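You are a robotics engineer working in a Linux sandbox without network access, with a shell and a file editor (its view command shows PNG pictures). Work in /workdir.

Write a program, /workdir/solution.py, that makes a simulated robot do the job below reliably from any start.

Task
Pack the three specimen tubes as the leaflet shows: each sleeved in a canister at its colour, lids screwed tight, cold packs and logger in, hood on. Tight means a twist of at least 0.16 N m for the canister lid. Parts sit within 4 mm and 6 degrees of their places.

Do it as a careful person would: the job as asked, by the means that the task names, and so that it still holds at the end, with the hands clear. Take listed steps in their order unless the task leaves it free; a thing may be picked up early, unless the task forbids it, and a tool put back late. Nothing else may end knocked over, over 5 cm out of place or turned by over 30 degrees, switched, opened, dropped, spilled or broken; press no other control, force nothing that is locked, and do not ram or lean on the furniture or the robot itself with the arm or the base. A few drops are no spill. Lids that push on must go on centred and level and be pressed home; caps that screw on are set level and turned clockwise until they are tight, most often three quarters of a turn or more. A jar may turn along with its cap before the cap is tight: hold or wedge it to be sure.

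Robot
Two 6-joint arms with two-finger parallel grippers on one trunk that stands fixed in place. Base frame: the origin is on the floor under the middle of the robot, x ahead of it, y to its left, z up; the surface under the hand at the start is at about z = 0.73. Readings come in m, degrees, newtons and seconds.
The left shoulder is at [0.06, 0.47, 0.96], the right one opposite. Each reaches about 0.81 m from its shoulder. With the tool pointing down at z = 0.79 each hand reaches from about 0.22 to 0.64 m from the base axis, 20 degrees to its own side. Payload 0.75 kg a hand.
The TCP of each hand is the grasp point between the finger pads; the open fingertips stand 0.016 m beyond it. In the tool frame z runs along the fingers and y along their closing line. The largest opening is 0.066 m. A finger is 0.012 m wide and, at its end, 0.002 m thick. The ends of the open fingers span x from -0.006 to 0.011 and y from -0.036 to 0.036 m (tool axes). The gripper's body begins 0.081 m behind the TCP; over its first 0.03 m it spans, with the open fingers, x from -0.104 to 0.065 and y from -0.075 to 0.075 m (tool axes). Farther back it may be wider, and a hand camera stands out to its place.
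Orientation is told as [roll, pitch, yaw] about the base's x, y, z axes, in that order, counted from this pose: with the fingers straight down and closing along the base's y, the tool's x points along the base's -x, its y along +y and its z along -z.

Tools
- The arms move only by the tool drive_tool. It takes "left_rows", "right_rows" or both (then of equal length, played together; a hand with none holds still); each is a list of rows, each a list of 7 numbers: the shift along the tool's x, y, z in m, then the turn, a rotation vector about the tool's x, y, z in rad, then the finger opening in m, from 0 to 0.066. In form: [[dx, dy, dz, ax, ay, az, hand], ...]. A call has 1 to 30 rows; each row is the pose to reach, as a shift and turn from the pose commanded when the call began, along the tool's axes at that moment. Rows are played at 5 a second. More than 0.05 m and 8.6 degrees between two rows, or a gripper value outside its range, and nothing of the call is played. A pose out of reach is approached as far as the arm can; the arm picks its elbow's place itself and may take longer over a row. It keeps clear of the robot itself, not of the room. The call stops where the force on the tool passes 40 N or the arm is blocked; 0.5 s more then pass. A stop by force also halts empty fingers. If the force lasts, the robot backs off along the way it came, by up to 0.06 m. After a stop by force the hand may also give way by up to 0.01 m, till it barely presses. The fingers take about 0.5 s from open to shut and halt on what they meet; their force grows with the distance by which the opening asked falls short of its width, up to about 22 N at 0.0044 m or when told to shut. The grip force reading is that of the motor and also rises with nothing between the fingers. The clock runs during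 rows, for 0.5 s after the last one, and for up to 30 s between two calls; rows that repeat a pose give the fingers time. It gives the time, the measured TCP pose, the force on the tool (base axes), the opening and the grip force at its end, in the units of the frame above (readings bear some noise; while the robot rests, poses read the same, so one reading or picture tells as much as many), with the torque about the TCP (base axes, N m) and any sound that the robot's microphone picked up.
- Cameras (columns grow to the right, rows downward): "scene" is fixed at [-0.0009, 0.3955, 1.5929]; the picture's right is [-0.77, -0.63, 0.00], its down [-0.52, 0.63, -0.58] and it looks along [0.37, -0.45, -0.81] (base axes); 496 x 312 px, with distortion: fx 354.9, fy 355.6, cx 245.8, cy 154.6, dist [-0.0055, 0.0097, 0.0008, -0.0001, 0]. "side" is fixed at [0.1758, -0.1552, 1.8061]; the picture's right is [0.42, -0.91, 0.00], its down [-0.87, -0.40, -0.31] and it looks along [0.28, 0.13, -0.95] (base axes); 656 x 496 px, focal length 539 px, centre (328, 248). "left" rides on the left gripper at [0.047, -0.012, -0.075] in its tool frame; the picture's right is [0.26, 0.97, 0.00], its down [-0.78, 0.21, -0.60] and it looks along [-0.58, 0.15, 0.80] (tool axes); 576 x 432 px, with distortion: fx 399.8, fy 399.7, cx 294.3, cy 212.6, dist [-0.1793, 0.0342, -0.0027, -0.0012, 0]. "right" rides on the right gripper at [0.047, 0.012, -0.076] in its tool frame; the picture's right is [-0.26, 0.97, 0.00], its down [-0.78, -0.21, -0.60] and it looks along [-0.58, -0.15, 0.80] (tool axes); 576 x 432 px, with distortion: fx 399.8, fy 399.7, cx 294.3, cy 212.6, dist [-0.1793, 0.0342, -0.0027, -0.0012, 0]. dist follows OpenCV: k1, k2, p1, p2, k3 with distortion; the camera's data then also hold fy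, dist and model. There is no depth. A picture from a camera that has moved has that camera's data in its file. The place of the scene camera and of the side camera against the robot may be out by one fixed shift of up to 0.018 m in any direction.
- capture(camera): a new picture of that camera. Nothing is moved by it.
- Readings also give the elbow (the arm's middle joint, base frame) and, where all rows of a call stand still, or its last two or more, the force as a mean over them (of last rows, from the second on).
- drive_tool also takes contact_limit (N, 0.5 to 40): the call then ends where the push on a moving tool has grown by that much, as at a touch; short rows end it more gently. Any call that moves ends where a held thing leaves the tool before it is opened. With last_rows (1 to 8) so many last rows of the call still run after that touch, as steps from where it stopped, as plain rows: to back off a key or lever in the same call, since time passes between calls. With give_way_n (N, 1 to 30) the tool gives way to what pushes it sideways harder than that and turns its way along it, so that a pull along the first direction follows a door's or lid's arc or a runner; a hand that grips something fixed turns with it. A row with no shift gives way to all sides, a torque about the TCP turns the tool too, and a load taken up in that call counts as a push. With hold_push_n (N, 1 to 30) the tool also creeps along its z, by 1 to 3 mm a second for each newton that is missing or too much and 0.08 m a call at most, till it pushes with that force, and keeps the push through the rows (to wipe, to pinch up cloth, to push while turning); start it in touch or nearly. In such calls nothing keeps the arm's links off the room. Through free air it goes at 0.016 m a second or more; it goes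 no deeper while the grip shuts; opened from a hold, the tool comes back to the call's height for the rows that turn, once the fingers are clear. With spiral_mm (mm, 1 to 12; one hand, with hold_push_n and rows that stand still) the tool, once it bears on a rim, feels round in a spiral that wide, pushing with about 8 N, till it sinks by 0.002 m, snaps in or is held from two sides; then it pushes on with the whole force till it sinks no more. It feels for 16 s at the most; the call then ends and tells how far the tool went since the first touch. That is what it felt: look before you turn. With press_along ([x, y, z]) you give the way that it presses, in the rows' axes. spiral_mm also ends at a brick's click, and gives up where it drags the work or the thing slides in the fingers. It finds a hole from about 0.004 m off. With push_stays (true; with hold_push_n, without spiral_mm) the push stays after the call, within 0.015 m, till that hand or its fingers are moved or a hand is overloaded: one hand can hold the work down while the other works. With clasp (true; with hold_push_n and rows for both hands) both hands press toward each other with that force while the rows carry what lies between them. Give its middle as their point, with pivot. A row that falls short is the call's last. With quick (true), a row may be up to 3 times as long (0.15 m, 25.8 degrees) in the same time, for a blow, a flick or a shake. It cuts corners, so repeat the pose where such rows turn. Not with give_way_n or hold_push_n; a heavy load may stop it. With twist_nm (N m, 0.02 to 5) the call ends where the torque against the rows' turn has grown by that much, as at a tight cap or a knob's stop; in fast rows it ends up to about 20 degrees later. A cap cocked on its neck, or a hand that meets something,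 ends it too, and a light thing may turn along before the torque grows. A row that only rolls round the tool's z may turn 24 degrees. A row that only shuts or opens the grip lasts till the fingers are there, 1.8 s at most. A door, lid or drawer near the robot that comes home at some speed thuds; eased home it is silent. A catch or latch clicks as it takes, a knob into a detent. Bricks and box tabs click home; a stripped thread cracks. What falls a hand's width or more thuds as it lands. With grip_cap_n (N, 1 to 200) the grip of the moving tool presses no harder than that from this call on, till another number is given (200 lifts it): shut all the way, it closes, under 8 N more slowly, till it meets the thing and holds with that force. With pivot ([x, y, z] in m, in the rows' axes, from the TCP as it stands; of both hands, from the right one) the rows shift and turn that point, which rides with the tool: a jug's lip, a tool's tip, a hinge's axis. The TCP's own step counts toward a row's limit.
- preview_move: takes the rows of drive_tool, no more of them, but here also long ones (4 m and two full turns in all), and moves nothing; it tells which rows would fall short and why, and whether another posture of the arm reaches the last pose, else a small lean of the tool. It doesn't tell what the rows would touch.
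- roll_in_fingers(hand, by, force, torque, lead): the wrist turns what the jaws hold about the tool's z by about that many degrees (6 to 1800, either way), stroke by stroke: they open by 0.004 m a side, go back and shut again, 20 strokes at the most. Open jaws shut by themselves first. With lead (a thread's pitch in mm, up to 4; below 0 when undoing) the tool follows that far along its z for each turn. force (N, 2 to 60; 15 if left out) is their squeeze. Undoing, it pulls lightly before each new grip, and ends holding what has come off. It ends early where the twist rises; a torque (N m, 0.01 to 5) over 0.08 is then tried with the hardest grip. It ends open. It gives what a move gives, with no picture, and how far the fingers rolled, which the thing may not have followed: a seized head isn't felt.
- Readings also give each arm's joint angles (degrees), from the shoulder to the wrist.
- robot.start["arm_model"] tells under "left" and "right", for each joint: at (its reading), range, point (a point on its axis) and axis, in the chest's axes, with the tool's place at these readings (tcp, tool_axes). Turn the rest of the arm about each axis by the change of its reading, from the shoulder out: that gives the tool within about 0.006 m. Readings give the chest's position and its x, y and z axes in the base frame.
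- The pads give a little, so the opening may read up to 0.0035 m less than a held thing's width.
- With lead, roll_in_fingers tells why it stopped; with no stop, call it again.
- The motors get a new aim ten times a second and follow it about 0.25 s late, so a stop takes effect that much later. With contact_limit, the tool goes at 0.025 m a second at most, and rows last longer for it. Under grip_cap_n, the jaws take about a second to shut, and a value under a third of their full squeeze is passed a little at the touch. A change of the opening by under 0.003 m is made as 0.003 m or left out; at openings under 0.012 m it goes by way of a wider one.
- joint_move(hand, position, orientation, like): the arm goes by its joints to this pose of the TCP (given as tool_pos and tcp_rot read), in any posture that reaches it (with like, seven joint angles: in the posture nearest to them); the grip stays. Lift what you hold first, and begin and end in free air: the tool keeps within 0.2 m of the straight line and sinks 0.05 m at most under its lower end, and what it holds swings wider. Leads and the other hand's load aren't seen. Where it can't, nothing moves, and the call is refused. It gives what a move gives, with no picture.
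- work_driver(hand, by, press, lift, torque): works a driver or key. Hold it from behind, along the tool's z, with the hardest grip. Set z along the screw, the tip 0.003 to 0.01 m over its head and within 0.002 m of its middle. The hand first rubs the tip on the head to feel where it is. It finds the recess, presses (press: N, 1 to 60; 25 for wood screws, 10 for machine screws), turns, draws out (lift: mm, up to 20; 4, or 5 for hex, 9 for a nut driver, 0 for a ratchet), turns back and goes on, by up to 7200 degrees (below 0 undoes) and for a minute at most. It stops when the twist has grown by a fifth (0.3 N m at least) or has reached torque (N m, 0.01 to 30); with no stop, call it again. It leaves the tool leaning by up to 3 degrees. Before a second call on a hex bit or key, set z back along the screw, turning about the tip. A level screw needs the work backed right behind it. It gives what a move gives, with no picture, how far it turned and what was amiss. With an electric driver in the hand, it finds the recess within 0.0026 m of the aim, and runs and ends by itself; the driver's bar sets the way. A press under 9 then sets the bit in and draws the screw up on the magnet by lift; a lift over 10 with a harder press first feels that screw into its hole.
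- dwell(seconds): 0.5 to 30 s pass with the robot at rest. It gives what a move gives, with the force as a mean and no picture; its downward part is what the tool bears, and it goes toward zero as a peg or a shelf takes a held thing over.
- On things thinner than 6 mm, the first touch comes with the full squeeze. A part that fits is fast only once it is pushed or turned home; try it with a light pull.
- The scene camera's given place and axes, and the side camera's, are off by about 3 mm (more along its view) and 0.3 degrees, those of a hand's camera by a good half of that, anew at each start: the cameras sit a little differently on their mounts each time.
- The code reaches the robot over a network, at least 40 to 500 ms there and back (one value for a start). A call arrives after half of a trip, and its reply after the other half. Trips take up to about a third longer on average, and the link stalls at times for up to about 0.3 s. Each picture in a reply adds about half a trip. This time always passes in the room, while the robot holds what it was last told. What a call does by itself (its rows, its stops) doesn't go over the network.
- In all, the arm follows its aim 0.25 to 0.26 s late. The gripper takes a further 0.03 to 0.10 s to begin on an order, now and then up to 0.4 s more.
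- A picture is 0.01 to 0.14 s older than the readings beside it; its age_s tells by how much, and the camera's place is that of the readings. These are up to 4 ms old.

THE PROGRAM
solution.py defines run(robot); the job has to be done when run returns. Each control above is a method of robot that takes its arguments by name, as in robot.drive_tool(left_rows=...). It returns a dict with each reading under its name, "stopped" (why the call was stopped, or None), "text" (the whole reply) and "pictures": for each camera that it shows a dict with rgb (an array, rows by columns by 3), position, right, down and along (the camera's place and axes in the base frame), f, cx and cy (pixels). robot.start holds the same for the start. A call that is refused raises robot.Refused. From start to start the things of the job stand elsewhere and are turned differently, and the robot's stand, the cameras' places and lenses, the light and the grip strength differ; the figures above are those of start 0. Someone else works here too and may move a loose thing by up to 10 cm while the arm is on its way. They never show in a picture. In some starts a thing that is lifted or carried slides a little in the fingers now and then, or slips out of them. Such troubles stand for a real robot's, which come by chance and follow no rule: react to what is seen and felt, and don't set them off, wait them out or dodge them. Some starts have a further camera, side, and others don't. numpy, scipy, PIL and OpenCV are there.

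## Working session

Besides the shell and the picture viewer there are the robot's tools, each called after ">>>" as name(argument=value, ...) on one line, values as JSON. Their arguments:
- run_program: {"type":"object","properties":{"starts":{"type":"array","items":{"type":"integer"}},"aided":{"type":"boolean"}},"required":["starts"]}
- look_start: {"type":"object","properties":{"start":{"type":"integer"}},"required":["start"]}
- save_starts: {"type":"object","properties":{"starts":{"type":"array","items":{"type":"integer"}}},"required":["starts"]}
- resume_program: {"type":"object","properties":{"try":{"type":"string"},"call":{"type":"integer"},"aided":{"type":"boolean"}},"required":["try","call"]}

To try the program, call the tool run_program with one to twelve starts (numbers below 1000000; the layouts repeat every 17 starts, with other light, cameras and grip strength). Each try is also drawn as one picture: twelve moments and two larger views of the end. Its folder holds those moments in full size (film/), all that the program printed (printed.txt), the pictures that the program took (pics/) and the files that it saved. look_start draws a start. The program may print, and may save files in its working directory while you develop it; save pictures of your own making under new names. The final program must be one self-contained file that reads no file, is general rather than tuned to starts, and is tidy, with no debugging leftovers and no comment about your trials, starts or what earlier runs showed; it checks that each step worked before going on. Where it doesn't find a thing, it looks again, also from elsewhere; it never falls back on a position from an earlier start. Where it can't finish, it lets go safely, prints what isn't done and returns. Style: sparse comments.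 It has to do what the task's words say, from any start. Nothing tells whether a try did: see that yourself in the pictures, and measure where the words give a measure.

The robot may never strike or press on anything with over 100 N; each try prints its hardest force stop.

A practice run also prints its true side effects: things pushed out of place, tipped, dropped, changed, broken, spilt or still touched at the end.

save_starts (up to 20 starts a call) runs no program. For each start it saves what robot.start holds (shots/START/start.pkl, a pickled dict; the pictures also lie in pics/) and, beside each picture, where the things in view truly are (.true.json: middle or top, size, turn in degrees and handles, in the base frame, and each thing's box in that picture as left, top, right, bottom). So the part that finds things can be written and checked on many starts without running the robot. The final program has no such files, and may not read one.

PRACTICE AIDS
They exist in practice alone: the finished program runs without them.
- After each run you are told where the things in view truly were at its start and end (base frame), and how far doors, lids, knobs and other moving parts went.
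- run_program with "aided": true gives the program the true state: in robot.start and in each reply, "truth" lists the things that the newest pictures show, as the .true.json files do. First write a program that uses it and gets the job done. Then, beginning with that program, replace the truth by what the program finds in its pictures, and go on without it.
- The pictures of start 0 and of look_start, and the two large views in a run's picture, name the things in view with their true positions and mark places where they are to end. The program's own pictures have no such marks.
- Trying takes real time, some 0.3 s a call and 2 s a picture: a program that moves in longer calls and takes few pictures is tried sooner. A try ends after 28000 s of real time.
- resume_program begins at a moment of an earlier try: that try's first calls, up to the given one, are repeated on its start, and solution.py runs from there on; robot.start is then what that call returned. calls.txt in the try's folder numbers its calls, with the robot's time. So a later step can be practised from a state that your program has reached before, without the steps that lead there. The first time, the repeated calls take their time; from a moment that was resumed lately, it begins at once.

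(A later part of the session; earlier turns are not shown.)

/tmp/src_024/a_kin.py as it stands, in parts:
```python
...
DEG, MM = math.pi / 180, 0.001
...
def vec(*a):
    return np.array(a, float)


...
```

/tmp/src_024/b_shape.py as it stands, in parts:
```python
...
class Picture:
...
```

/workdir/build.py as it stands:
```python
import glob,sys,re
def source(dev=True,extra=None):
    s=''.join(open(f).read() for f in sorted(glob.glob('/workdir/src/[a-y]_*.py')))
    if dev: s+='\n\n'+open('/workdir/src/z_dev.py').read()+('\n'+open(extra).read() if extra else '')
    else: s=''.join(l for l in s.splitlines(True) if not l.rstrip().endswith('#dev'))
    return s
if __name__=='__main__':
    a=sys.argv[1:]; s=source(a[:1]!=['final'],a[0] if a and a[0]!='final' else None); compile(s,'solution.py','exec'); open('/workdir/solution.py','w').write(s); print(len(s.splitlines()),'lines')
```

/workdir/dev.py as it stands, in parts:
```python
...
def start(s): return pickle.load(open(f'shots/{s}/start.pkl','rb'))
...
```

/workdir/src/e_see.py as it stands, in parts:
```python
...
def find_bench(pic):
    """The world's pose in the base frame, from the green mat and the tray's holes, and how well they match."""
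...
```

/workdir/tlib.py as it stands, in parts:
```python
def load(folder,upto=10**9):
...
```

```bash
cd /workdir && sed -n 1511,2019p solution.py
```

```text
# ---------------------------------------------------------------- planning

HOVER = 0.014
PLAY = vec(7, 3.5) * MM
STROKE_STEP, STROKE_LIFT = 6 * DEG, 0.035


def over(x):
    return np.maximum(x, 0) ** 2


def strain(q):
    """How awkward joint angles are; inf for none."""
    a = q / DEG
    cost = (0.5 * over((-48 - a[..., 2]) / 8) + over((28 - a[..., 4]) / 15) + over((a[..., 4] - 100) / 12)
            + 0.6 * (a[..., 3] / 100) ** 2 + (a[..., 5] / 130) ** 4
            + 7 * over(1 - np.minimum(q - Q_LOW, Q_HIGH - q) / Q_RESERVE).sum(-1))
    return np.where(np.isnan(cost), np.inf, cost)


class Goal:
    """Where a part is to sit: on the mat, or sunk by depth into the tray or another part.

    It is guided over the last stretch, snug, and may be let go up to drop above its seat.
    """

    def __init__(self, T, depth=0.0, drop=0.0, inside=None, lean=False, snug=None):
        self.T, self.depth, self.drop, self.inside, self.lean = T, depth, drop, inside, lean
        self.snug = depth if snug is None else snug
        self.anchor = inside and inside.T

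    def mouth(self, kind):
        return apply(self.T, (self.snug - kind.half) * EZ)

    def drift(self, kind):
        """How far the mouth of the hole has moved since the goal was set."""
        if not self.inside:
            return np.zeros(3)
        return (apply(self.inside.T @ inv(self.anchor), self.mouth(kind)) - self.mouth(kind)) * (1, 1, 0)

    def seated(self, part):
        """The seated pose that is nearest to the part's own."""
        poses = self.T @ part.kind.turns
        return shifted(poses[np.argmax(poses[:, :3, 0] @ part.T[:3, 0])], self.drift(part.kind))

    def offset(self, part):
        """How far a part is beside and above its seat, and its angle to it."""
        d = gap(part.T, self.seated(part))
        angle = between(part.T[:3, 2], EZ) if part.kind.round else norm(d[3:])
        return norm(d[:2]), d[2], angle

    def holds(self, part):
        beside, above, angle = self.offset(part)
        return beside < 4 * MM and abs(above) < 3 * MM and angle < 5.5 * DEG

    def way_out(self, T):
        return T[..., :3, 2] if self.lean else EZ

    def variants(self, kind):
        """Poses at which the part may be let go, how far above its seat they are and what that costs."""
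        found = [(self.T, 0.0, 0.0)]
        for angle in (-3, -5, -7, -9, -11, -13, 3, 5, 7, 9, 11, 13) * self.lean:
            rise = self.depth - min(0.02, 0.005 + 0.0013 / math.tan(abs(angle) * DEG))
            mouth = apply(self.T, (self.depth - kind.half - 0.008) * EZ)
            T = turned(shifted(self.T, rise * EZ), mouth, rot(self.T[:3, 0] * angle * DEG))
            found.append((T, rise, 2 + abs(angle) / 2))
        poses, rises, costs = (np.repeat(column, len(kind.turns), 0) for column in map(np.array, zip(*found)))
        return poses @ np.tile(kind.turns, (len(found), 1, 1)), rises, costs


class Way:
    """One way for an arm to hold a part at a pose."""

    def __init__(self, arm, grip, width, T, opening, goal=None, rise=0.0):
        self.arm, self.grip, self.width, self.T, self.opening = arm, grip, width, T, opening
        self.goal, self.rise = goal, rise


class Ways:
    """For each grip the cheapest way to take a part at a goal or to leave it there.

    floor is a lower bound on each grip's cost, exact once check has tested that grip for collisions.
    slack is how much closer than usual the fingers may come to other things.
    """

    def __init__(self, arm, kind, goal, obstacles, slack, grips=None, extra=0.0):
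        self.arm, self.goal, self.obstacles, self.slack = arm, goal, obstacles, slack
        self.grips, self.widths, costs = grips or (kind.grips, kind.widths, kind.costs / 2)
        self.poses, self.rises, pose_costs = goal.variants(kind)
        tilt = between(np.einsum('vij,gj->gvi', self.poses[:, :3, :3], self.grips[:, :3, 2]), -EZ)
        self.costs = np.full(tilt.shape, np.inf)
        g, v = np.nonzero(tilt < 78 * DEG)
        tools = self.poses[v] @ self.grips[g]
        cost = strain(arm.solve(tools))
        fine = cost < np.inf
        g, v, tools, cost = g[fine], v[fine], tools[fine], cost[fine]
        lifted = shifted(tools, (goal.depth + HOVER - self.rises[v])[:, None] * goal.way_out(self.poses[v]))
        cost = np.maximum(cost, np.maximum(strain(arm.solve(lifted)), strain(arm.solve(backed(tools, 0.04)))))
        self.costs[g, v] = cost + 0.6 * (tilt[g, v] / (45 * DEG)) ** 2 + costs[g] + pose_costs[v] + extra
        self.floor = self.costs.min(1)
        self.best = {}

    def check(self, g):
        self.floor[g], self.best[g] = np.inf, None
        openings = np.minimum(self.widths[g] + 2 * PLAY, FULL_OPEN)
        drops = np.arange(0, self.goal.drop + 1e-6, 0.004)
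        order = np.argsort(self.costs[g])
        for batch in np.array_split(order, len(order) // 4 + 1):
            batch = batch[self.costs[g, batch] < self.floor[g]]
            if not len(batch):
                break
            poses = self.poses[batch, None]
            poses = shifted(poses, drops[:, None] * self.goal.way_out(poses))
            q = self.arm.solve(poses @ self.grips[g])
            shut = clearance(apply(poses @ self.grips[g], finger_points(self.widths[g])), 0.0, self.obstacles, 0.01)
            for k, opening in enumerate(openings):
                room = np.minimum(shut, clearance(*self.arm.spheres(q, opening), self.obstacles, 0.01))
                room = np.nan_to_num(room + self.slack) / MM
                cost = self.costs[g, batch, None] + drops / 0.012 + over((6 - room) / 4) + 0.5 * k
                cost[(room < 1.2) | np.isnan(q[..., 0]) | (self.rises[batch, None] * drops > 0)] = np.inf
                i, j = np.unravel_index(cost.argmin(), cost.shape)
                if cost[i, j] < self.floor[g]:
                    self.floor[g] = cost[i, j]
                    self.best[g] = Way(self.arm, self.grips[g], self.widths[g], poses[i, j], opening, self.goal,
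                                       self.rises[batch[i]] + drops[j])
                if self.floor[g] < self.costs[g, batch[0]] + 0.5:
                    break


class InHand:
    """Stands in for the Ways to take a part that an arm already holds."""

    def __init__(self, arm):
        self.arm, self.floor, self.grips = arm, np.zeros(1), inv(arm.hold)[None]
        self.best = {0: Way(arm, inv(arm.hold), arm.width, None, min(arm.width + 0.014, FULL_OPEN))}


def cheapest(tables, bound=np.inf, barred=()):
    """The cost and the ways of the grip that suits all tables best, if that costs less than bound."""
    while True:
        total = sum(table.floor for table in tables)
        total[list(barred)] = np.inf
        g = int(total.argmin())
        if total[g] >= bound:
            return np.inf, None, None
        unchecked = [table for table in tables if g not in table.best]
        if not unchecked:
            return total[g], [table.best[g] for table in tables], g
        unchecked[0].check(g)


def alike(grips, grip):
    return (norm(grips[:, :3, 3] - grip[:3, 3]) < 0.007) & (norm(grips[:, :3, 1:3] - grip[:3, 1:3]).max(1) < 0.15)


def ranked(table, count, bound):
    """The cheapest ways that differ clearly from each other, with their costs."""
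    found, barred = [], []
    while len(found) < count:
        cost, ways, _ = cheapest([table], bound, barred)
        if ways is None:
            break
        found.append((cost, ways[0]))
        barred += list(np.flatnonzero(alike(table.grips, ways[0].grip)))
    return found


class Plan:
    """How to take a part, and then either where to leave it or how to pass it to the other hand."""

    def __init__(self, cost=np.inf, take=None, leave=None, meet=None):
        self.cost, self.take, self.leave, self.meet = cost, take, leave, meet


class Planner:
    def __init__(self, sight, arms):
        self.sight, self.arms = sight, arms
        self.unseen = [Body(slab(ZONE[:, 0] / MM, ZONE[:, 1] / MM, 0, 135, SLATE))]
        self.slack = 0.0

    def obstacles(self, *without):
        room = self.sight.fixtures + [LEAFLET] + [Body(PEDESTAL, arm.base) for arm in self.arms]
        return [b for b in room + self.sight.parts + self.unseen if b not in without]

    def where_it_is(self, part):
        """The goal that describes a resting part: depth is how far it has to rise to be free."""
        rises = np.arange(0.01, 0.1, 0.004)
        holders = self.sight.fixtures + [p for p in self.sight.parts if p.placed and p is not part]
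        room = clearance(apply(shifted(part.T, rises[:, None] * EZ), part.kind.skin), 0.0, holders)
        return Goal(part.T, rises[np.argmax(room > 0.006)] - 0.004)

    def spots(self, part):
        """Free places on the mat to stand a part on, the handiest for both arms first."""
        xy = grid(np.arange(-0.16, 0.11, 0.015), np.arange(-0.2, 0.33, 0.015))
        room = clearance(np.c_[xy, np.full(len(xy), 0.021)][:, None], 0.0, self.obstacles(part, MAT, TABLE), 0.08)
        reach = np.max([norm(xy - arm.base[:2, 3]) for arm in self.arms], 0)
        cost = np.where(room > norm(part.shape.hi[:2]) + 0.008, reach - 1.5 * room, np.inf)
        for _ in range(4):
            k = cost.argmin()
            if cost[k] < np.inf:
                for yaw in [0] if part.kind.round else np.arange(0, 360 / len(part.kind.turns), 30) * DEG:
                    yield Goal(pose(np.r_[xy[k], MAT_TOP * MM + part.kind.half], rz(yaw)))
            cost[norm(xy - xy[k]) < 0.06] = np.inf

    def plan(self, part, goal, barred=()):
        """The cheapest start toward a goal: straight, by way of the mat, or from hand to hand."""
        kind = part.kind
        table = functools.partial(Ways, kind=kind, obstacles=self.obstacles(part), slack=min(self.slack, 0.004))
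        arms = [part.holder] if part.holder else self.arms
        held = part.holder and (inv(part.holder.hold)[None], [part.holder.width], np.zeros(1))
        start = None if held else self.where_it_is(part)
        too_steep = 99.0 * (kind.widths > WIDE) * (abs(part.T[2, 1]) < 0.82)
        grips = kind.grips, kind.widths, kind.costs / 2 + too_steep
        takes = {arm: InHand(arm) if held else table(arm, goal=start, grips=grips) for arm in arms}
        for way in barred:
            if way.arm in takes and not held:
                near = alike(kind.grips, way.grip)
                takes[way.arm].costs[near] += 1
                takes[way.arm].floor[near] += 1
        finals = {arm: table(arm, goal=goal) for arm in self.arms}
        best = Plan()
        for arm in arms:
            final = table(arm, goal=goal, grips=held) if held else finals[arm]
            cost, ways, _ = cheapest([takes[arm], final], min(best.cost, 24))
            best = Plan(cost, *ways) if ways else best
        onward = {arm: [finals[arm]] for arm in self.arms}
        if best.cost > kind.detour + 1 and kind is not HOOD:
            for spot in self.spots(part) if kind.stands or (self.slack and not kind.round) else ():
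                rest = min(cheapest([table(arm, goal=spot), finals[arm]], 12)[0] for arm in self.arms)
                if rest + kind.detour > best.cost:
                    continue
                for arm in arms:
                    leave = table(arm, goal=spot, grips=held, extra=rest + kind.detour)
                    cost, ways, _ = cheapest([takes[arm], leave], min(best.cost, 20))
                    best = Plan(cost, *ways) if ways else best
                if len(onward[arms[0].other]) < 2 and rest < np.inf:
                    for arm in self.arms:
                        onward[arm].append(table(arm, goal=spot, extra=rest + kind.detour))
                if best.cost < rest + kind.detour + 1.2 < kind.detour + 4:
                    break
            for arm in arms:
                best = self.passing(kind, takes[arm], onward[arm.other], best)
        return best

    def passing(self, kind, takes, onward, best):
        """A plan that passes the part to the other hand, if there is one better than best."""
        toll = 3.0 if not kind.stands else 5.0
        gives = ranked(takes, 40, min(best.cost - toll, 8))
        if not gives:
            return best
        bound = min(best.cost - toll - gives[0][0], 22)
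        gets = [found for table in onward for found in ranked(table, 40, bound)]
        giver = takes.arm
        pairs = sorted(((a + b + toll, give, get) for a, give in gives for b, get in gets), key=lambda p: p[0])
        tries = 0
        for cost, give, get in pairs:
            if cost > best.cost - 0.3 or tries > 12:
                break
            grips = kind.turns @ get.grip
            grips = grips[between(grips[:, :3, 2], give.grip[:3, 2]) > 60 * DEG]
            if not len(grips) or norm(grips[:, :3, 3] - give.grip[:3, 3]).max() < 0.014:
                continue
            pts = apply(grips, np.vstack([finger_points(get.width), finger_points(get.width + 0.014), PALM]))
            room = clearance(pts, 0.0, [Body(gripper_shape(round(w, 3)), give.grip)
                                        for w in (give.width, give.opening)], 0.012) / MM
            if room.max() < 4.5:
                continue
            tries += 1
            awkward, T, k = self.meeting(giver, give.grip, grips[room >= 4.5], over((11 - room[room >= 4.5]) / 5))
            if cost + awkward < best.cost:
                meet = Way(giver.other, grips[room >= 4.5][k], get.width, T, get.width + 0.014)
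                best = Plan(cost + awkward, give, meet=meet)
        return best

    def meeting(self, giver, grip, others, costs):
        """The handiest pose in the air for a part in one grip to be taken by one of the others."""
        middle = (giver.base[:3, 3] + giver.other.base[:3, 3]) / 2
        places = vec(middle[0], middle[1], 0) + grid((0.26, 0.33), (-0.06, 0, 0.06), (0.24,))
        R = leaning(*(grid(np.arange(-20, 141, 20) * -giver.side, np.arange(0, 111, 18), np.arange(-90, 91, 22.5))
                      * DEG).T)
        tools = pose(places[:, None], R).reshape(-1, 4, 4)
        first = giver.solve(tools)
        handy = np.maximum(strain(first), strain(giver.solve(backed(tools, 0.06)))) < 2
        tools, first = tools[handy], first[handy]
        parts = tools @ inv(grip)
        taking = parts[:, None] @ others
        second = giver.other.solve(taking)
        cost = (strain(first)[:, None] + np.maximum(strain(second), strain(giver.other.solve(backed(taking, 0.07))))
                + costs + 0.15 * between(parts[:, :3, 2], EZ)[:, None] ** 2)
        for i, k in zip(*np.unravel_index(np.argsort(cost, None)[:30], cost.shape)):
            if cost[i, k] == np.inf:
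                break
            room = [clearance(*arm.spheres(q, 0.04), self.obstacles(giver.part))
                    for arm, q in ((giver, first[i]), (giver.other, second[i, k]))]
            apart = clearance(giver.other.links(second[i, k]), LINK_RADII, giver.bodies(first[i], 0.04))
            if min(room) > 0.03 and apart > 0.02:
                return cost[i, k] / 2, parts[i], k
        return np.inf, None, None

    def raised(self, arm, q, rise):
        """A tool pose higher than at q, drawn in as far as the arm needs; None if there is none."""
        T = shifted(arm.tool(q), rise * EZ)
        inward = unit((arm.base[:3, 3] - T[:3, 3]) * (1, 1, 0))
        found = shifted(T, np.arange(0, 1.5 * rise, 0.01)[:, None] * inward)
        found = found[strain(arm.solve(found)) < max(strain(q), 3) + 1]
        return found[0] if len(found) else None

    def route(self, arm, goal, margin=0.02):
        """Rows of joint angles on a free way to goal: straight up, across and straight down.

        None if there is no such way, or if the other arm is within a margin of the goal.
        """
        obstacles = self.obstacles(arm.part) + arm.other.bodies()
        load = (arm.hold, arm.part.kind) if arm.part else ()
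        opening = arm.width if arm.part else max(arm.width, arm.opening)

        def room(q):
            return clearance(*arm.spheres(q, opening, *load), obstacles, 0.025)

        def exits(q, sideways):
            """Straight ways out from q, each with its cost and the room at its end."""
            here, start = room(q), arm.tool(q)
            ends = [(rise, self.raised(arm, q, rise)) for rise in (0.025, 0.05, 0.08, 0.12, 0.17, 0.23)]
            if sideways:
                ways = [-start[:3, 2], unit(EZ - start[:3, 2]), *unit(rz(np.arange(6) * 60 * DEG)[:, :, 0] + 0.3 * EZ)]
                ends += [(2 * length, shifted(start, length * way)) for way in ways for length in (0.05, 0.11)]
            found = [(0.0, q[None], here)]
            for cost, T in ends:
                rows = np.full((1, 6), np.nan) if T is None else arm.line(start, T, 0.02)
                rooms = room(rows) if not np.isnan(rows).any() else [-1]
                if min(rooms) > min(here - 0.002, 0.006):
                    found.append((cost, np.vstack([q, rows]), rooms[-1]))
            return found

        def free(a, b, near_a, near_b):
            q = np.linspace(a, b, 3 + int(np.abs(b - a) @ vec(50, 50, 35, 15, 18, 8)))
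            at = arm.tool(q)[:, :3, 3]
            need = np.minimum(near_a - 0.002 + 0.2 * norm(at - at[0]), near_b - 0.002 + 0.2 * norm(at - at[-1]))
            return np.all(room(q) >= np.minimum(need, 0.02))

        if clearance(*arm.spheres(goal, opening, *load), arm.other.bodies(), margin) < margin:
            return None
        for sideways in (False, True):
            ups, downs = exits(arm.q, sideways), exits(goal, sideways)
            pairs = sorted(itertools.product(ups, downs), key=lambda p: sum(c - 6 * min(r, 0.015) for c, _, r in p))
            for (_, up, a), (_, down, b) in pairs[:80]:
                if free(up[-1], down[-1], a, b):
                    return np.vstack([up[1:], arm.swing(up[-1], down[-1]), down[-2::-1]])
            vias = np.array([arm.home, self.tucked(arm, goal), self.tucked(arm, arm.q)])
            if sideways:
                scatter = np.random.default_rng(0).normal(0, 20 * DEG, (12, 1, 6))
                vias = np.clip((vias + scatter).reshape(-1, 6), Q_LOW + 0.1, Q_HIGH - 0.1)
            for via in vias[room(vias) > 0.02]:
                up = next((rows for _, rows, r in ups if free(rows[-1], via, r, 0.025)), None)
                down = up is not None and next((rows for _, rows, r in downs if free(via, rows[-1], 0.025, r)), False)
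                if down is not False:
                    return np.vstack([up[1:], arm.swing(up[-1], via), arm.swing(via, down[-1]), down[-2::-1]])
        return None

    def tucked(self, arm, q):
        return np.r_[q[0], arm.home[1:3], q[3] / 2, (q[4] + arm.home[4]) / 2, q[5]]

    def way_back(self, arm, T, opening, part, shy=False):
        """A tool pose clear of a part, from which open fingers slide straight onto it to T."""
        found, up = [], unit(EZ - T[2, 1] * T[:3, 1])
        for share, length in itertools.product((0, 0.35, 0.7, 1), (0.065, 0.05, 0.035)):
            back = unit(share * up - (1 - share) * T[:3, 2]) * length
            q = arm.solve(shifted(T, np.linspace(0.2, 1, 5)[:, None] * back))
            if not np.isnan(q).any():
                spheres = arm.spheres(q, opening)
                room = min(clearance(*spheres, self.obstacles(part), 0.01).min(),
                           clearance(*spheres, arm.other.bodies() * shy, 0.02).min() - 0.01)
                free = clearance(spheres[0][-1], spheres[1], [part], 0.015)
                found.append((share - 25 * length - 400 * room - 100 * free + 0.3 * strain(q[-1]), back))
        if not found:
            raise Setback(f'no room for the {arm.name} hand at the {part.kind.name}')
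        return shifted(T, min(found, key=lambda f: f[0])[1])

    def stroke(self, lid):
        """An arm and its tool poses for the longest handy clockwise turn of a lid."""
        yaws = -np.arange(0, 2 * math.pi - 1e-6, STROKE_STEP)
        high = (np.abs(apply(LID.grips, vec(2, 0, 4) * MM)[:, 2] - 0.01) < 1e-6) & (LID.costs < 0.1)
        grips = LID.grips[high & (LID.grips[:, 2, 2] < -0.4)]
        tools = pose(lid.at, rz(yaws)) @ grips[:, None]
        runs = []
        for arm in self.arms:
            q = arm.solve(tools)
            cost = np.maximum(strain(q), strain(arm.solve(shifted(tools, STROKE_LIFT * EZ))))
            fine = cost < 4
            fine[fine] = clearance(*arm.spheres(q[fine], 0.062), self.obstacles(lid), 0.01) > 3 * MM
            for g, start in zip(*np.nonzero(fine)):
                span = (start + np.arange(26)) % len(yaws)
                smooth = np.r_[True, np.abs(np.diff(q[g, span], axis=0)).max(1) < 20 * DEG]
                span = span[:np.argmin(np.r_[fine[g, span] & smooth, False])]
                price = 3 * between(grips[g, :3, 2], -EZ) + 0.5 * cost[g, span].mean() - len(span) / 4
                runs.append((price, arm, tools[g, span]))
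        runs = [run for run in runs if len(run[2]) > 4]
        if not runs:
            raise Setback('no room to turn the lid')
        return min(runs, key=lambda run: run[0])[1:]

    def lay_down(self, arm):
        """A tool pose at which what the arm holds rests on a free place, upright if it can be."""
        part, behind = arm.part, -arm.hold[2, :3]
        ups = [EZ, -EZ, unit(behind * (1, 1, 0))] if part.kind.round else np.vstack([EYE, -EYE])
        rests = np.array([resting(part.kind, up) for up in ups if up @ behind > 0.2])
        places = grid(np.arange(-0.17, 0.11, 0.025), np.arange(-0.4, 0.41, 0.025), [MAT_TOP * MM])
        poses = (pose(places[:, None], rz(np.arange(0, 360, 45) * DEG))[:, :, None] @ rests).reshape(-1, 4, 4)
        tools = poses @ inv(arm.hold)
        q = arm.solve(tools)
        cost = np.maximum(strain(q), strain(arm.solve(shifted(tools, 0.03 * EZ))))
        fine = np.flatnonzero(cost < 4)
        room = np.minimum(clearance(apply(poses[fine], part.kind.skin), 0.0, self.obstacles(part, MAT, TABLE)),
                          3 * clearance(*arm.spheres(q[fine], min(arm.width + 0.014, FULL_OPEN)), self.obstacles(part)))
        if not np.any(room > 0.004):
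            raise Setback(f'no room to set the {part.kind.name} down')
        upright = poses[fine, 2, 2] * (0.06 if part.kind.stands or part.kind is HOOD else 0.02)
        merit = room + upright - 0.003 * cost[fine] - 0.03 * np.abs(poses[fine, 1, 3])
        return tools[fine[np.argmax(merit - (room <= 0.004))]]

    def poke(self, part, points, sides=(0,), touching=1):
        """An arm, its opening and tool poses that lead a fingertip through points; so many last ones touch the part.

        sides are the fingers that may do it: 0 for both of them shut, 1 or -1 for one of the open ones.
        """
        R = leaning(*(grid(np.arange(-180, 180, 30), np.arange(0, 61, 10), np.arange(-180, 180, 15)) * DEG).T)
        found = []
        for arm, side in itertools.product(self.arms, sides):
            tools = pose(np.array(points) - (R @ (FINGERTIP + side * FULL_OPEN / 2 * EY))[:, None], R[:, None])
            q = arm.solve(tools)
            cost = strain(q).max(1) + 2 * between(R[:, :, 2], -EZ) ** 2
            best = np.argsort(cost)[:min(np.isfinite(cost).sum(), 700 if len(sides) > 1 else 1500)]
            pts, radii = arm.spheres(q[best], abs(side) * FULL_OPEN)
            room = np.minimum(clearance(pts, radii, self.obstacles(part), 0.008).min(1),
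                              clearance(pts[:, :-touching], radii, [part], 0.008).min(1))
            found += [(cost[k] + over((0.008 - r) / 0.003), arm, abs(side) * FULL_OPEN, tools[k])
                      for k, r in zip(best, room) if r > 0.002 - min(self.slack, 0.004)]
        if not found:
            raise Setback(f'no room to push the {part.kind.name}')
        return min(found, key=lambda f: f[0])[1:]

    def furrow(self, part, way, inset):
        """Points for a fingertip: above and at a part's far edge, inset from it along a way, and farther along."""
        shares = way @ part.T[:3, :3]
        edge = apply(part.T, -np.sign(shares) * (np.abs(shares) > 0.25) * part.shape.hi)
        track = edge + vec(inset, inset + 0.044)[:, None] * way
        spans = (np.linspace(ends.min() - 0.008, ends.max() + 0.008, 20) for ends in track.T[:2])
        track[:, 2] = max(self.sight.relief(*spans, self.sight.parts).max() + 0.006, edge[2] - 0.004)
        return np.vstack([np.r_[track[0, :2], apply(part.T, part.shape.corners)[:, 2].max() + 0.02], track])

    def slide_for(self, part):
        """The shift that a flat cold pack needs to lie level and back from the table's edge, or None."""
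        if part.kind is not PACK or abs(part.T[2, 1]) < 0.9 or part.at[2] > 0.0155:
            return None
        along, across = unit(part.T[:3, [0, 2]].T * (1, 1, 0))
        snug = (MAT_X[0] - MAT_BORDER) * MM - PACK.half
        if abs(across[0]) > 0.7 and part.at[0] < snug - 0.003:
            return across / across[0] * (snug + 0.002 - part.at[0])
        level = between(np.abs(part.T[:3, 1]), EZ) < 2 * DEG and part.at[2] < 0.011
        if level and (part.at[0] < snug + 0.004 or clearance(apply(part.T, PACK.skin), 0.0, [MAT]) > 0.004):
            return None
        flat = pose(np.r_[part.at[:2], 0.01], np.c_[along, np.cross(across, along), across])
        for length, way in itertools.product(np.arange(0.008, 0.05, 0.004), (across, -across, along, -along)):
            there = shifted(flat, length * way)
            if there[0, 3] > snug and clearance(apply(there, PACK.skin), 0.0, self.obstacles(part, TABLE)) > 0.008:
                return length * way
        return None

    def escape_for(self, part):
        """The way that takes a cold pack off what it leans on, or else away from tall things and the table's edge."""
        face = part.T[:3, 1] * np.sign(part.T[2, 1])
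        if face[2] < 0.9:
            return unit(face * (1, 1, 0))
        ways = unit(part.T[:3, [0, 2, 0, 2]].T * (1, 1, 0)) * vec(1, 1, -1, -1)[:, None]
        there = part.at + 0.022 * ways
        tall = [self.sight.tray] + [p for p in self.sight.parts if p is not part]
        room = clearance((there + 0.02 * EZ)[:, None], 0.0, tall, 0.15)
        return ways[np.argmax(room - 3 * np.maximum(-0.16 - there[:, 0], 0))]

    def vantages(self, arm, target, taste, others=(), distances=(0.2, 0.25, 0.3, 0.36, 0.42)):
        """A few joint angles from which the hand's camera sees target; taste prices direction and distance."""
        outward = target - arm.base[:3, 3]
        turns = grid(np.arange(-75, 76, 15), np.arange(-40, 71, 10), np.arange(-75, 76, 25)) * DEG
        R = leaning(math.atan2(outward[1], outward[0]) + turns[:, 0], turns[:, 1], turns[:, 2])
        views = R @ arm.mount[:3, :3] @ unit(vec(0, -0.1, 1))
        far = np.array(distances)[:, None]
        eyes = target - far[..., None] * views
        q = arm.solve(pose(eyes - R @ arm.mount[:3, 3], R))
        cost = 0.5 * strain(q) + np.nan_to_num(taste(views, far, q) + 0.25 * norm(q - arm.q))
        camera = arm.tool() @ arm.mount
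        to = target - camera[:3, 3]
        aimed = between(unit(to), camera[:3, :3] @ unit(vec(0, -0.15, 1))) < 17 * DEG
        cost = np.r_[cost.ravel(), taste(unit(to), norm(to), arm.q) - 0.5 if aimed else np.inf]
        q, eyes = np.vstack([q.reshape(-1, 6), arm.q]), np.vstack([eyes.reshape(-1, 3), camera[:3, 3]])
        order = np.argsort(cost)[:min(np.isfinite(cost).sum(), 1500)]
        marks, given = target + grid(*[(-0.012, 0.012)] * 3), []
        for batch in np.array_split(order, len(order) // 20 + 1):
            room = clearance(*arm.spheres(q[batch], FULL_OPEN), self.obstacles() + list(others), 0.04)
            for k in batch[room > 0.032]:
                met = trace(list(others) + [LEAFLET] + [p for p in self.sight.parts if p.kind is HOOD and not p.holder
                                                        and norm(p.at[:2] - target[:2]) > 0.14],
                            eyes[k], unit(marks - eyes[k]))[0]
                if np.mean(met < norm(marks - eyes[k]) - 0.015) < 0.3 and all(norm(eyes[k] - e) > 0.05 for e in given):
                    yield arm.q if k == len(q) - 1 else q[k]
                    given.append(eyes[k])
                    if len(given) > 4:
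                        return
```

```bash
cd /workdir && grep -h "^bench" runs/02[1-4]_start*/notes.txt | awk '{print $NF}' | sort -n | tr '\n' ' '; echo; ls shots | wc -l; cat dev.py | head -40; sed -n 344,400p solution.py
```

```text
0.0 0.41 0.5 0.52 0.54 0.56 0.58 0.6 0.65 0.66 0.66 0.67 0.68 0.68 0.68 0.68 0.7 0.71 0.71 0.71 0.72 0.72 0.73 0.73 0.73 0.73 0.73 0.74 0.74 0.75 0.76 0.76 0.76 0.78 0.79 0.8 0.84 
17
import json,glob,pickle,cv2,numpy as np
np.set_printoptions(precision=4,suppress=True,linewidth=170)
def proj(d,p):
    q=np.asarray(p,float)-d['position']; z=q@np.array(d['along']); x=q@np.array(d['right'])/z; y=q@np.array(d['down'])/z
    k1,k2,p1,p2,k3=d.get('dist',np.zeros(5)); r=x*x+y*y; g=1+k1*r+k2*r*r
    return np.stack([d['cx']+d['f']*(x*g+2*p1*x*y+p2*(r+2*x*x)), d['cy']+d.get('fy',d['f'])*(y*g+p1*(r+2*y*y)+2*p2*x*y)],-1)
def ortho(d,z,x0,x1,y0,y1,res):
    X,Y=np.meshgrid(np.arange(x1,x0,-res),np.arange(y1,y0,-res),indexing='ij')
    uv=proj(d,np.stack([X,Y,np.full_like(X,z)],-1)).astype('f4')
    return cv2.remap(d['rgb'][...,::-1].copy(),uv[...,0],uv[...,1],cv2.INTER_CUBIC)
def start(s): return pickle.load(open(f'shots/{s}/start.pkl','rb'))
def truth(s):
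    T={}
    for f in glob.glob(f'shots/{s}/pics/*.true.json'):
        for t in json.load(open(f))['things']: T[(t['name'],tuple(t['centre']))]=t
    return list(T.values())
def off(s):
    c=[t for t in truth(s) if 'logger' in t['name']][0]['centre']; return np.array([c[0]-0.3,c[1]+0.13,0])
def pic(f):
    d={k:(np.array(v) if isinstance(v,list) else v) for k,v in json.load(open(f[:-4]+'.json')).items()}; d['rgb']=cv2.imread(f)[...,::-1].copy(); return d
def scatter(x,y,c=None,title='',w=320,h=260):
    x,y=np.asarray(x,float),np.asarray(y,float); im=np.full((h,w,3),255,'u1'); lo=np.array([x.min(),y.min()]); hi=np.array([x.max(),y.max()])+1e-9
    P=lambda a,b:(int(8+(a-lo[0])/(hi[0]-lo[0])*(w-16)),int(h-20-(b-lo[1])/(hi[1]-lo[1])*(h-40)))
    cv2.line(im,P(lo[0],0),P(hi[0],0),(190,)*3); cv2.line(im,P(0,lo[1]),P(0,hi[1]),(190,)*3)
    for i in range(len(x)): cv2.circle(im,P(x[i],y[i]),1,(0,0,0) if c is None else [(255,0,0),(0,160,0),(0,0,255)][int(c[i])+1],-1)
    cv2.putText(im,'%s y %.2f..%.2f'%(title,lo[1],hi[1]),(4,13),0,.42,(0,0,0)); cv2.putText(im,'x %.2f..%.2f'%(lo[0],hi[0]),(4,h-4),0,.42,(0,0,0)); cv2.rectangle(im,(0,0),(w-1,h-1),(0,0,0)); return im
# ---------------------------------------------------------------- pictures

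TONE_AXES = np.array([[1 / 3, 1 / 3, 1 / 3], [1.0, -1.0, 0.0], [0.5, 0.5, -1.0]])


def tone(rgb):
    """Log brightness and two log colour ratios."""
    return np.log(np.maximum(rgb, 0) + 20.0) @ TONE_AXES.T


class Picture:
    def __init__(self, data):
        self.rgb = np.ascontiguousarray(data['rgb'], np.uint8)
        self.h, self.w = self.rgb.shape[:2]
        self.f = vec(data['f'], data.get('fy', data['f']))
        self.c = vec(data['cx'], data['cy'])
        self.dist = np.asarray(data.get('dist', np.zeros(5)), float)
        u, _, vt = np.linalg.svd(np.array([data['right'], data['down'], data['along']], float).T)
        self.read = pose(data['position'], u @ vt)
        self.T = self.read
        self.screens, self.mask = [], None

    def bend(self, xy):
        k1, k2, p1, p2, k3 = self.dist
        x, y = xy[..., 0], xy[..., 1]
        r = x * x + y * y
        g = 1 + r * (k1 + r * (k2 + r * k3))
        return np.stack([x * g + 2 * p1 * x * y + p2 * (r + 2 * x * x),
                         y * g + p1 * (r + 2 * y * y) + 2 * p2 * x * y], -1)

    def project(self, pts, T=None):
        """Pixels of points; far outside the picture for what lies beside or behind the camera."""
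        T = self.T if T is None else T
        p = (pts - T[:3, 3]) @ T[:3, :3]
        xy = p[..., :2] / np.maximum(p[..., 2:], 1e-4)
        wild = (np.abs(xy).max(-1) > 1.25) | (p[..., 2] < 0.01)
        return np.where(wild[..., None], -999.0, self.bend(np.clip(xy, -2, 2)) * self.f + self.c)

    def rays(self, uv):
        want = (np.asarray(uv, float) - self.c) / self.f
        xy = want.copy()
        for _ in range(10):
            xy += want - self.bend(xy)
        d = np.c_[xy, np.ones(len(xy))]
        return unit(d) @ self.T[:3, :3].T

    def within(self, uv, margin=2):
        u, v = uv[..., 0], uv[..., 1]
        return (u > margin) & (u < self.w - 1 - margin) & (v > margin) & (v < self.h - 1 - margin)

    def sample(self, uv, image=None):
        """Colours at pixels given as rows by columns by 2."""
        uv = uv.astype(np.float32)
        return cv2.remap(self.rgb if image is None else image, uv[..., 0], uv[..., 1],
                         cv2.INTER_LINEAR, borderMode=cv2.BORDER_REPLICATE).astype(np.float32)
```

>>> save_starts(starts=[1000,1001,1002,1003,1004,1005,1006,1007,1008,1009,1010,1011,1012,1013,1014,1015,1016,1017,1018,1019])

```text
shots/1000: start.pkl, pics/000_scene.true.json, pics/000_right.true.json, pics/000_left.true.json, pics/000_side.true.json
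shots/1001: start.pkl, pics/000_scene.true.json, pics/000_right.true.json, pics/000_left.true.json, pics/000_side.true.json
shots/1002: start.pkl, pics/000_scene.true.json, pics/000_right.true.json, pics/000_left.true.json, pics/000_side.true.json
shots/1003: start.pkl, pics/000_scene.true.json, pics/000_right.true.json, pics/000_left.true.json, pics/000_side.true.json
shots/1004: start.pkl, pics/000_scene.true.json, pics/000_right.true.json, pics/000_left.true.json, pics/000_side.true.json
shots/1005: start.pkl, pics/000_scene.true.json, pics/000_right.true.json, pics/000_left.true.json, pics/000_side.true.json
shots/1006: start.pkl, pics/000_scene.true.json, pics/000_right.true.json, pics/000_left.true.json, pics/000_side.true.json
shots/1007: start.pkl, pics/000_scene.true.json, pics/000_right.true.json, pics/000_left.true.json, pics/000_side.true.json
shots/1008: start.pkl, pics/000_scene.true.json, pics/000_right.true.json, pics/000_left.true.json, pics/000_side.true.json
shots/1009: start.pkl, pics/000_scene.true.json, pics/000_right.true.json, pics/000_left.true.json, pics/000_side.true.json
shots/1010: start.pkl, pics/000_scene.true.json, pics/000_right.true.json, pics/000_left.true.json, pics/000_side.true.json
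shots/1011: start.pkl, pics/000_scene.true.json, pics/000_right.true.json, pics/000_left.true.json, pics/000_side.true.json
shots/1012: start.pkl, pics/000_scene.true.json, pics/000_right.true.json, pics/000_left.true.json, pics/000_side.true.json
shots/1013: start.pkl, pics/000_scene.true.json, pics/000_right.true.json, pics/000_left.true.json, pics/000_side.true.json
shots/1014: start.pkl, pics/000_scene.true.json, pics/000_right.true.json, pics/000_left.true.json, pics/000_side.true.json
shots/1015: start.pkl, pics/000_scene.true.json, pics/000_right.true.json, pics/000_left.true.json, pics/000_side.true.json
shots/1016: start.pkl, pics/000_scene.true.json, pics/000_right.true.json, pics/000_left.true.json, pics/000_side.true.json
shots/1017: start.pkl, pics/000_scene.true.json, pics/000_right.true.json, pics/000_left.true.json, pics/000_side.true.json
shots/1018: start.pkl, pics/000_scene.true.json, pics/000_right.true.json, pics/000_left.true.json, pics/000_side.true.json
shots/1019: start.pkl, pics/000_scene.true.json, pics/000_right.true.json, pics/000_left.true.json, pics/000_side.true.json
```

```bash
cd /workdir; grep -H "^bench" runs/02[1-4]_start*/notes.txt | awk '$NF<0.56'
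```

```text
runs/021_start60/notes.txt:bench (0.0 0.0 0.0 | yaw 0.0 tilt 0.0) 0.0
runs/023_start76/notes.txt:bench (504.0 40.0 730.0 | yaw 1.0 tilt 0.0) 0.54
runs/023_start78/notes.txt:bench (488.0 -32.0 730.0 | yaw 0.0 tilt 0.0) 0.41
runs/023_start88/notes.txt:bench (504.0 -136.0 730.0 | yaw -1.0 tilt 0.0) 0.5
runs/024_start93/notes.txt:bench (496.0 24.0 730.0 | yaw 0.0 tilt 0.0) 0.52
```

```bash
cd /workdir && export OMP_NUM_THREADS=1 && cat > /tmp/fb.py <<'EOF'
import sys,glob,pickle,time; sys.path.insert(0,'/workdir')
import build; exec(build.source(False))
OFF={0:(0,0),**{k:(.05,-.05) for k in(1,2,3,6)},**{k:(.05,0) for k in(4,9,13)},**{k:(.05,.05) for k in(5,10,14)},**{k:(.05,.1) for k in(7,8,12)},11:(.1,0),15:(.1,.05),16:(.1,.05)}
for s in map(int,sys.argv[1:]):
    st=pickle.load(open(f'/workdir/shots/{s}/start.pkl','rb')); out=''
    for c in('scene','side'):
        if c in st['pictures']:
            W,sc=find_bench(Picture(st['pictures'][c])); e=(W[:2,3]-vec(.455,-.07)-OFF[s%17])*1000
            out+=' %s err %4.0f %4.0f yaw %3.0f score %.2f |'%(c,*e,math.atan2(W[1,0],W[0,0])/DEG,sc)
    print(s,s%17,out,flush=True)
EOF
time (python /tmp/fb.py $(seq 1000 1009) > /tmp/a.txt & python /tmp/fb.py $(seq 1010 1019) > /tmp/b.txt; wait); cat /tmp/a.txt /tmp/b.txt; python - <<'EOF'
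import pickle,cv2,numpy as np
ims=[]
for r in ('023_start78','023_start88','024_start93','023_start76'):
    st,log=pickle.load(open(f'/workdir/runs/{r}/log.pkl','rb')); 
    try: ims.append(st['pictures']['scene']['rgb'][...,::-1])
    except Exception as e: print(e, st['pictures']['scene'].keys())
if ims: cv2.imwrite('/workdir/o.png',np.vstack([np.hstack(ims[:2]),np.hstack(ims[2:])]))
EOF
```

```text
1000 14  scene err   -5   -4 yaw   0 score 0.66 | side err   -9   -4 yaw   0 score 0.54 |
1001 15  scene err   -3  -16 yaw  -1 score 0.73 | side err   -3   -4 yaw   0 score 0.70 |
1002 16  scene err  -15   -4 yaw   0 score 0.76 | side err  -11    4 yaw   0 score 0.76 |
1003 0  scene err    1   10 yaw   0 score 0.72 | side err    5   10 yaw   0 score 0.59 |
1004 1  scene err    3   20 yaw   1 score 0.72 | side err   -5    8 yaw   1 score 0.66 |
1005 2  scene err   -5    8 yaw  -1 score 0.74 | side err   -5    8 yaw   0 score 0.74 |
1006 3  scene err    3    4 yaw   0 score 0.61 | side err   -1   -8 yaw   0 score 0.60 |
1007 4  scene err  -13    6 yaw   0 score 0.40 | side err   -9   -2 yaw   0 score 0.69 |
1008 5  scene err  -13   12 yaw   0 score 0.69 | side err   -1    4 yaw   0 score 0.61 |
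1009 6  scene err  -13    0 yaw   0 score 0.66 | side err  -13   -4 yaw   1 score 0.51 |
1010 7  scene err    7  -14 yaw  -1 score 0.68 | side err    7  -10 yaw   0 score 0.68 |
1011 8  scene err   -5   10 yaw   1 score 0.76 | side err   -9   10 yaw   1 score 0.53 |
1012 9  scene err   -5   14 yaw   0 score 0.69 | side err   -5   14 yaw   1 score 0.59 |
1013 10  scene err  -17    4 yaw   0 score 0.72 | side err  -13    4 yaw   0 score 0.64 |
1014 11  scene err    5  -10 yaw   0 score 0.66 | side err    5   -6 yaw   0 score 0.67 |
1015 12  scene err  -17   -6 yaw   0 score 0.64 | side err   -5    2 yaw   1 score 0.53 |
1016 13  scene err    3   -6 yaw   0 score 0.56 | side err    7   -6 yaw   0 score 0.58 |
1017 14  scene err   15   12 yaw   0 score 0.54 | side err    3    8 yaw   0 score 0.64 |
1018 15  scene err    5   -4 yaw   1 score 0.51 | side err   -7   -4 yaw   0 score 0.71 |
1019 16  scene err    5   -8 yaw   0 score 0.70 | side err    9   -8 yaw   0 score 0.69 |
real	0m13.679s
user	0m26.568s
sys	0m0.316s
```

```bash
cd /workdir && python - <<'EOF'
import pickle,cv2,numpy as np
a=cv2.imread('/workdir/o.png')
b=np.hstack([pickle.load(open(f'shots/{s}/start.pkl','rb'))['pictures']['scene']['rgb'][...,::-1] for s in (1007,1018)])
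cv2.imwrite('/workdir/o.png',np.vstack([a,b]))
EOF
```

```text
(no output)
```

View /workdir/o.png

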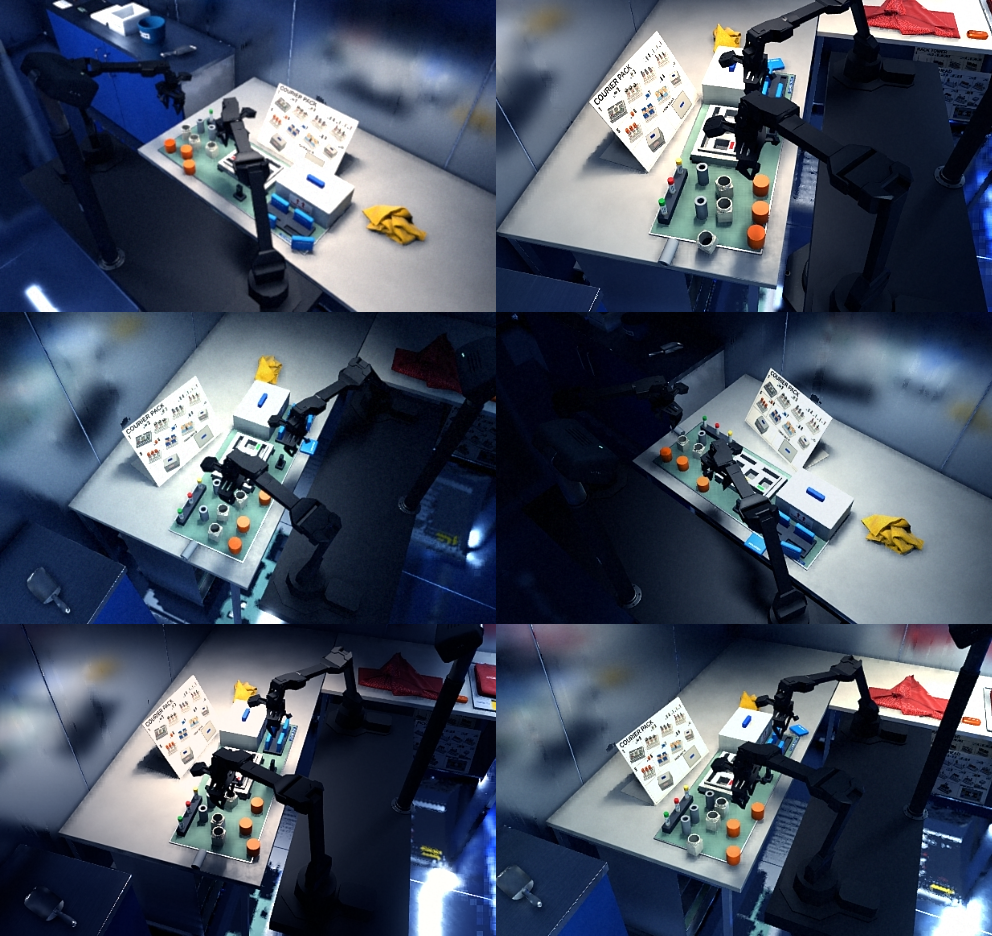

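>>> save_starts(starts=[1020,1021,1022,1023,1024,1025,1026,1027,1028,1029,1030,1031,1032,1033,1034,1035,1036,1037,1038,1039])

```text
shots/1020: start.pkl, pics/000_scene.true.json, pics/000_right.true.json, pics/000_left.true.json, pics/000_side.true.json
shots/1021: start.pkl, pics/000_scene.true.json, pics/000_right.true.json, pics/000_left.true.json, pics/000_side.true.json
shots/1022: start.pkl, pics/000_scene.true.json, pics/000_right.true.json, pics/000_left.true.json, pics/000_side.true.json
shots/1023: start.pkl, pics/000_scene.true.json, pics/000_right.true.json, pics/000_left.true.json, pics/000_side.true.json
shots/1024: start.pkl, pics/000_scene.true.json, pics/000_right.true.json, pics/000_left.true.json, pics/000_side.true.json
shots/1025: start.pkl, pics/000_scene.true.json, pics/000_right.true.json, pics/000_left.true.json, pics/000_side.true.json
shots/1026: start.pkl, pics/000_scene.true.json, pics/000_right.true.json, pics/000_left.true.json, pics/000_side.true.json
shots/1027: start.pkl, pics/000_scene.true.json, pics/000_right.true.json, pics/000_left.true.json, pics/000_side.true.json
shots/1028: start.pkl, pics/000_scene.true.json, pics/000_right.true.json, pics/000_left.true.json, pics/000_side.true.json
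shots/1029: start.pkl, pics/000_scene.true.json, pics/000_right.true.json, pics/000_left.true.json, pics/000_side.true.json
shots/1030: start.pkl, pics/000_scene.true.json, pics/000_right.true.json, pics/000_left.true.json, pics/000_side.true.json
shots/1031: start.pkl, pics/000_scene.true.json, pics/000_right.true.json, pics/000_left.true.json, pics/000_side.true.json
shots/1032: start.pkl, pics/000_scene.true.json, pics/000_right.true.json, pics/000_left.true.json, pics/000_side.true.json
shots/1033: start.pkl, pics/000_scene.true.json, pics/000_right.true.json, pics/000_left.true.json, pics/000_side.true.json
shots/1034: start.pkl, pics/000_scene.true.json, pics/000_right.true.json, pics/000_left.true.json, pics/000_side.true.json
shots/1035: start.pkl, pics/000_scene.true.json, pics/000_right.true.json, pics/000_left.true.json, pics/000_side.true.json
shots/1036: start.pkl, pics/000_scene.true.json, pics/000_right.true.json, pics/000_left.true.json, pics/000_side.true.json
shots/1037: start.pkl, pics/000_scene.true.json, pics/000_right.true.json, pics/000_left.true.json, pics/000_side.true.json
shots/1038: start.pkl, pics/000_scene.true.json, pics/000_right.true.json, pics/000_left.true.json, pics/000_side.true.json
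shots/1039: start.pkl, pics/000_scene.true.json, pics/000_right.true.json, pics/000_left.true.json, pics/000_side.true.json
```

>>> save_starts(starts=[1040,1041,1042,1043,1044,1045,1046,1047,1048,1049,1050,1051,1052,1053,1054,1055,1056,1057,1058,1059])

```text
shots/1040: start.pkl, pics/000_scene.true.json, pics/000_right.true.json, pics/000_left.true.json, pics/000_side.true.json
shots/1041: start.pkl, pics/000_scene.true.json, pics/000_right.true.json, pics/000_left.true.json, pics/000_side.true.json
shots/1042: start.pkl, pics/000_scene.true.json, pics/000_right.true.json, pics/000_left.true.json, pics/000_side.true.json
shots/1043: start.pkl, pics/000_scene.true.json, pics/000_right.true.json, pics/000_left.true.json, pics/000_side.true.json
shots/1044: start.pkl, pics/000_scene.true.json, pics/000_right.true.json, pics/000_left.true.json, pics/000_side.true.json
shots/1045: start.pkl, pics/000_scene.true.json, pics/000_right.true.json, pics/000_left.true.json, pics/000_side.true.json
shots/1046: start.pkl, pics/000_scene.true.json, pics/000_right.true.json, pics/000_left.true.json, pics/000_side.true.json
shots/1047: start.pkl, pics/000_scene.true.json, pics/000_right.true.json, pics/000_left.true.json, pics/000_side.true.json
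shots/1048: start.pkl, pics/000_scene.true.json, pics/000_right.true.json, pics/000_left.true.json, pics/000_side.true.json
shots/1049: start.pkl, pics/000_scene.true.json, pics/000_right.true.json, pics/000_left.true.json, pics/000_side.true.json
shots/1050: start.pkl, pics/000_scene.true.json, pics/000_right.true.json, pics/000_left.true.json, pics/000_side.true.json
shots/1051: start.pkl, pics/000_scene.true.json, pics/000_right.true.json, pics/000_left.true.json, pics/000_side.true.json
shots/1052: start.pkl, pics/000_scene.true.json, pics/000_right.true.json, pics/000_left.true.json, pics/000_side.true.json
shots/1053: start.pkl, pics/000_scene.true.json, pics/000_right.true.json, pics/000_left.true.json, pics/000_side.true.json
shots/1054: start.pkl, pics/000_scene.true.json, pics/000_right.true.json, pics/000_left.true.json, pics/000_side.true.json
shots/1055: start.pkl, pics/000_scene.true.json, pics/000_right.true.json, pics/000_left.true.json, pics/000_side.true.json
shots/1056: start.pkl, pics/000_scene.true.json, pics/000_right.true.json, pics/000_left.true.json, pics/000_side.true.json
shots/1057: start.pkl, pics/000_scene.true.json, pics/000_right.true.json, pics/000_left.true.json, pics/000_side.true.json
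shots/1058: start.pkl, pics/000_scene.true.json, pics/000_right.true.json, pics/000_left.true.json, pics/000_side.true.json
shots/1059: start.pkl, pics/000_scene.true.json, pics/000_right.true.json, pics/000_left.true.json, pics/000_side.true.json
```

>>> save_starts(starts=[1060,1061,1062,1063,1064,1065,1066,1067,1068,1069,1070,1071,1072,1073,1074,1075,1076,1077,1078,1079])

```text
shots/1060: start.pkl, pics/000_scene.true.json, pics/000_right.true.json, pics/000_left.true.json, pics/000_side.true.json
shots/1061: start.pkl, pics/000_scene.true.json, pics/000_right.true.json, pics/000_left.true.json, pics/000_side.true.json
shots/1062: start.pkl, pics/000_scene.true.json, pics/000_right.true.json, pics/000_left.true.json, pics/000_side.true.json
shots/1063: start.pkl, pics/000_scene.true.json, pics/000_right.true.json, pics/000_left.true.json, pics/000_side.true.json
shots/1064: start.pkl, pics/000_scene.true.json, pics/000_right.true.json, pics/000_left.true.json, pics/000_side.true.json
shots/1065: start.pkl, pics/000_scene.true.json, pics/000_right.true.json, pics/000_left.true.json, pics/000_side.true.json
shots/1066: start.pkl, pics/000_scene.true.json, pics/000_right.true.json, pics/000_left.true.json, pics/000_side.true.json
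shots/1067: start.pkl, pics/000_scene.true.json, pics/000_right.true.json, pics/000_left.true.json, pics/000_side.true.json
shots/1068: start.pkl, pics/000_scene.true.json, pics/000_right.true.json, pics/000_left.true.json, pics/000_side.true.json
shots/1069: start.pkl, pics/000_scene.true.json, pics/000_right.true.json, pics/000_left.true.json, pics/000_side.true.json
shots/1070: start.pkl, pics/000_scene.true.json, pics/000_right.true.json, pics/000_left.true.json, pics/000_side.true.json
shots/1071: start.pkl, pics/000_scene.true.json, pics/000_right.true.json, pics/000_left.true.json, pics/000_side.true.json
shots/1072: start.pkl, pics/000_scene.true.json, pics/000_right.true.json, pics/000_left.true.json, pics/000_side.true.json
shots/1073: start.pkl, pics/000_scene.true.json, pics/000_right.true.json, pics/000_left.true.json, pics/000_side.true.json
shots/1074: start.pkl, pics/000_scene.true.json, pics/000_right.true.json, pics/000_left.true.json, pics/000_side.true.json
shots/1075: start.pkl, pics/000_scene.true.json, pics/000_right.true.json, pics/000_left.true.json, pics/000_side.true.json
shots/1076: start.pkl, pics/000_scene.true.json, pics/000_right.true.json, pics/000_left.true.json, pics/000_side.true.json
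shots/1077: start.pkl, pics/000_scene.true.json, pics/000_right.true.json, pics/000_left.true.json, pics/000_side.true.json
shots/1078: start.pkl, pics/000_scene.true.json, pics/000_right.true.json, pics/000_left.true.json, pics/000_side.true.json
shots/1079: start.pkl, pics/000_scene.true.json, pics/000_right.true.json, pics/000_left.true.json, pics/000_side.true.json
```

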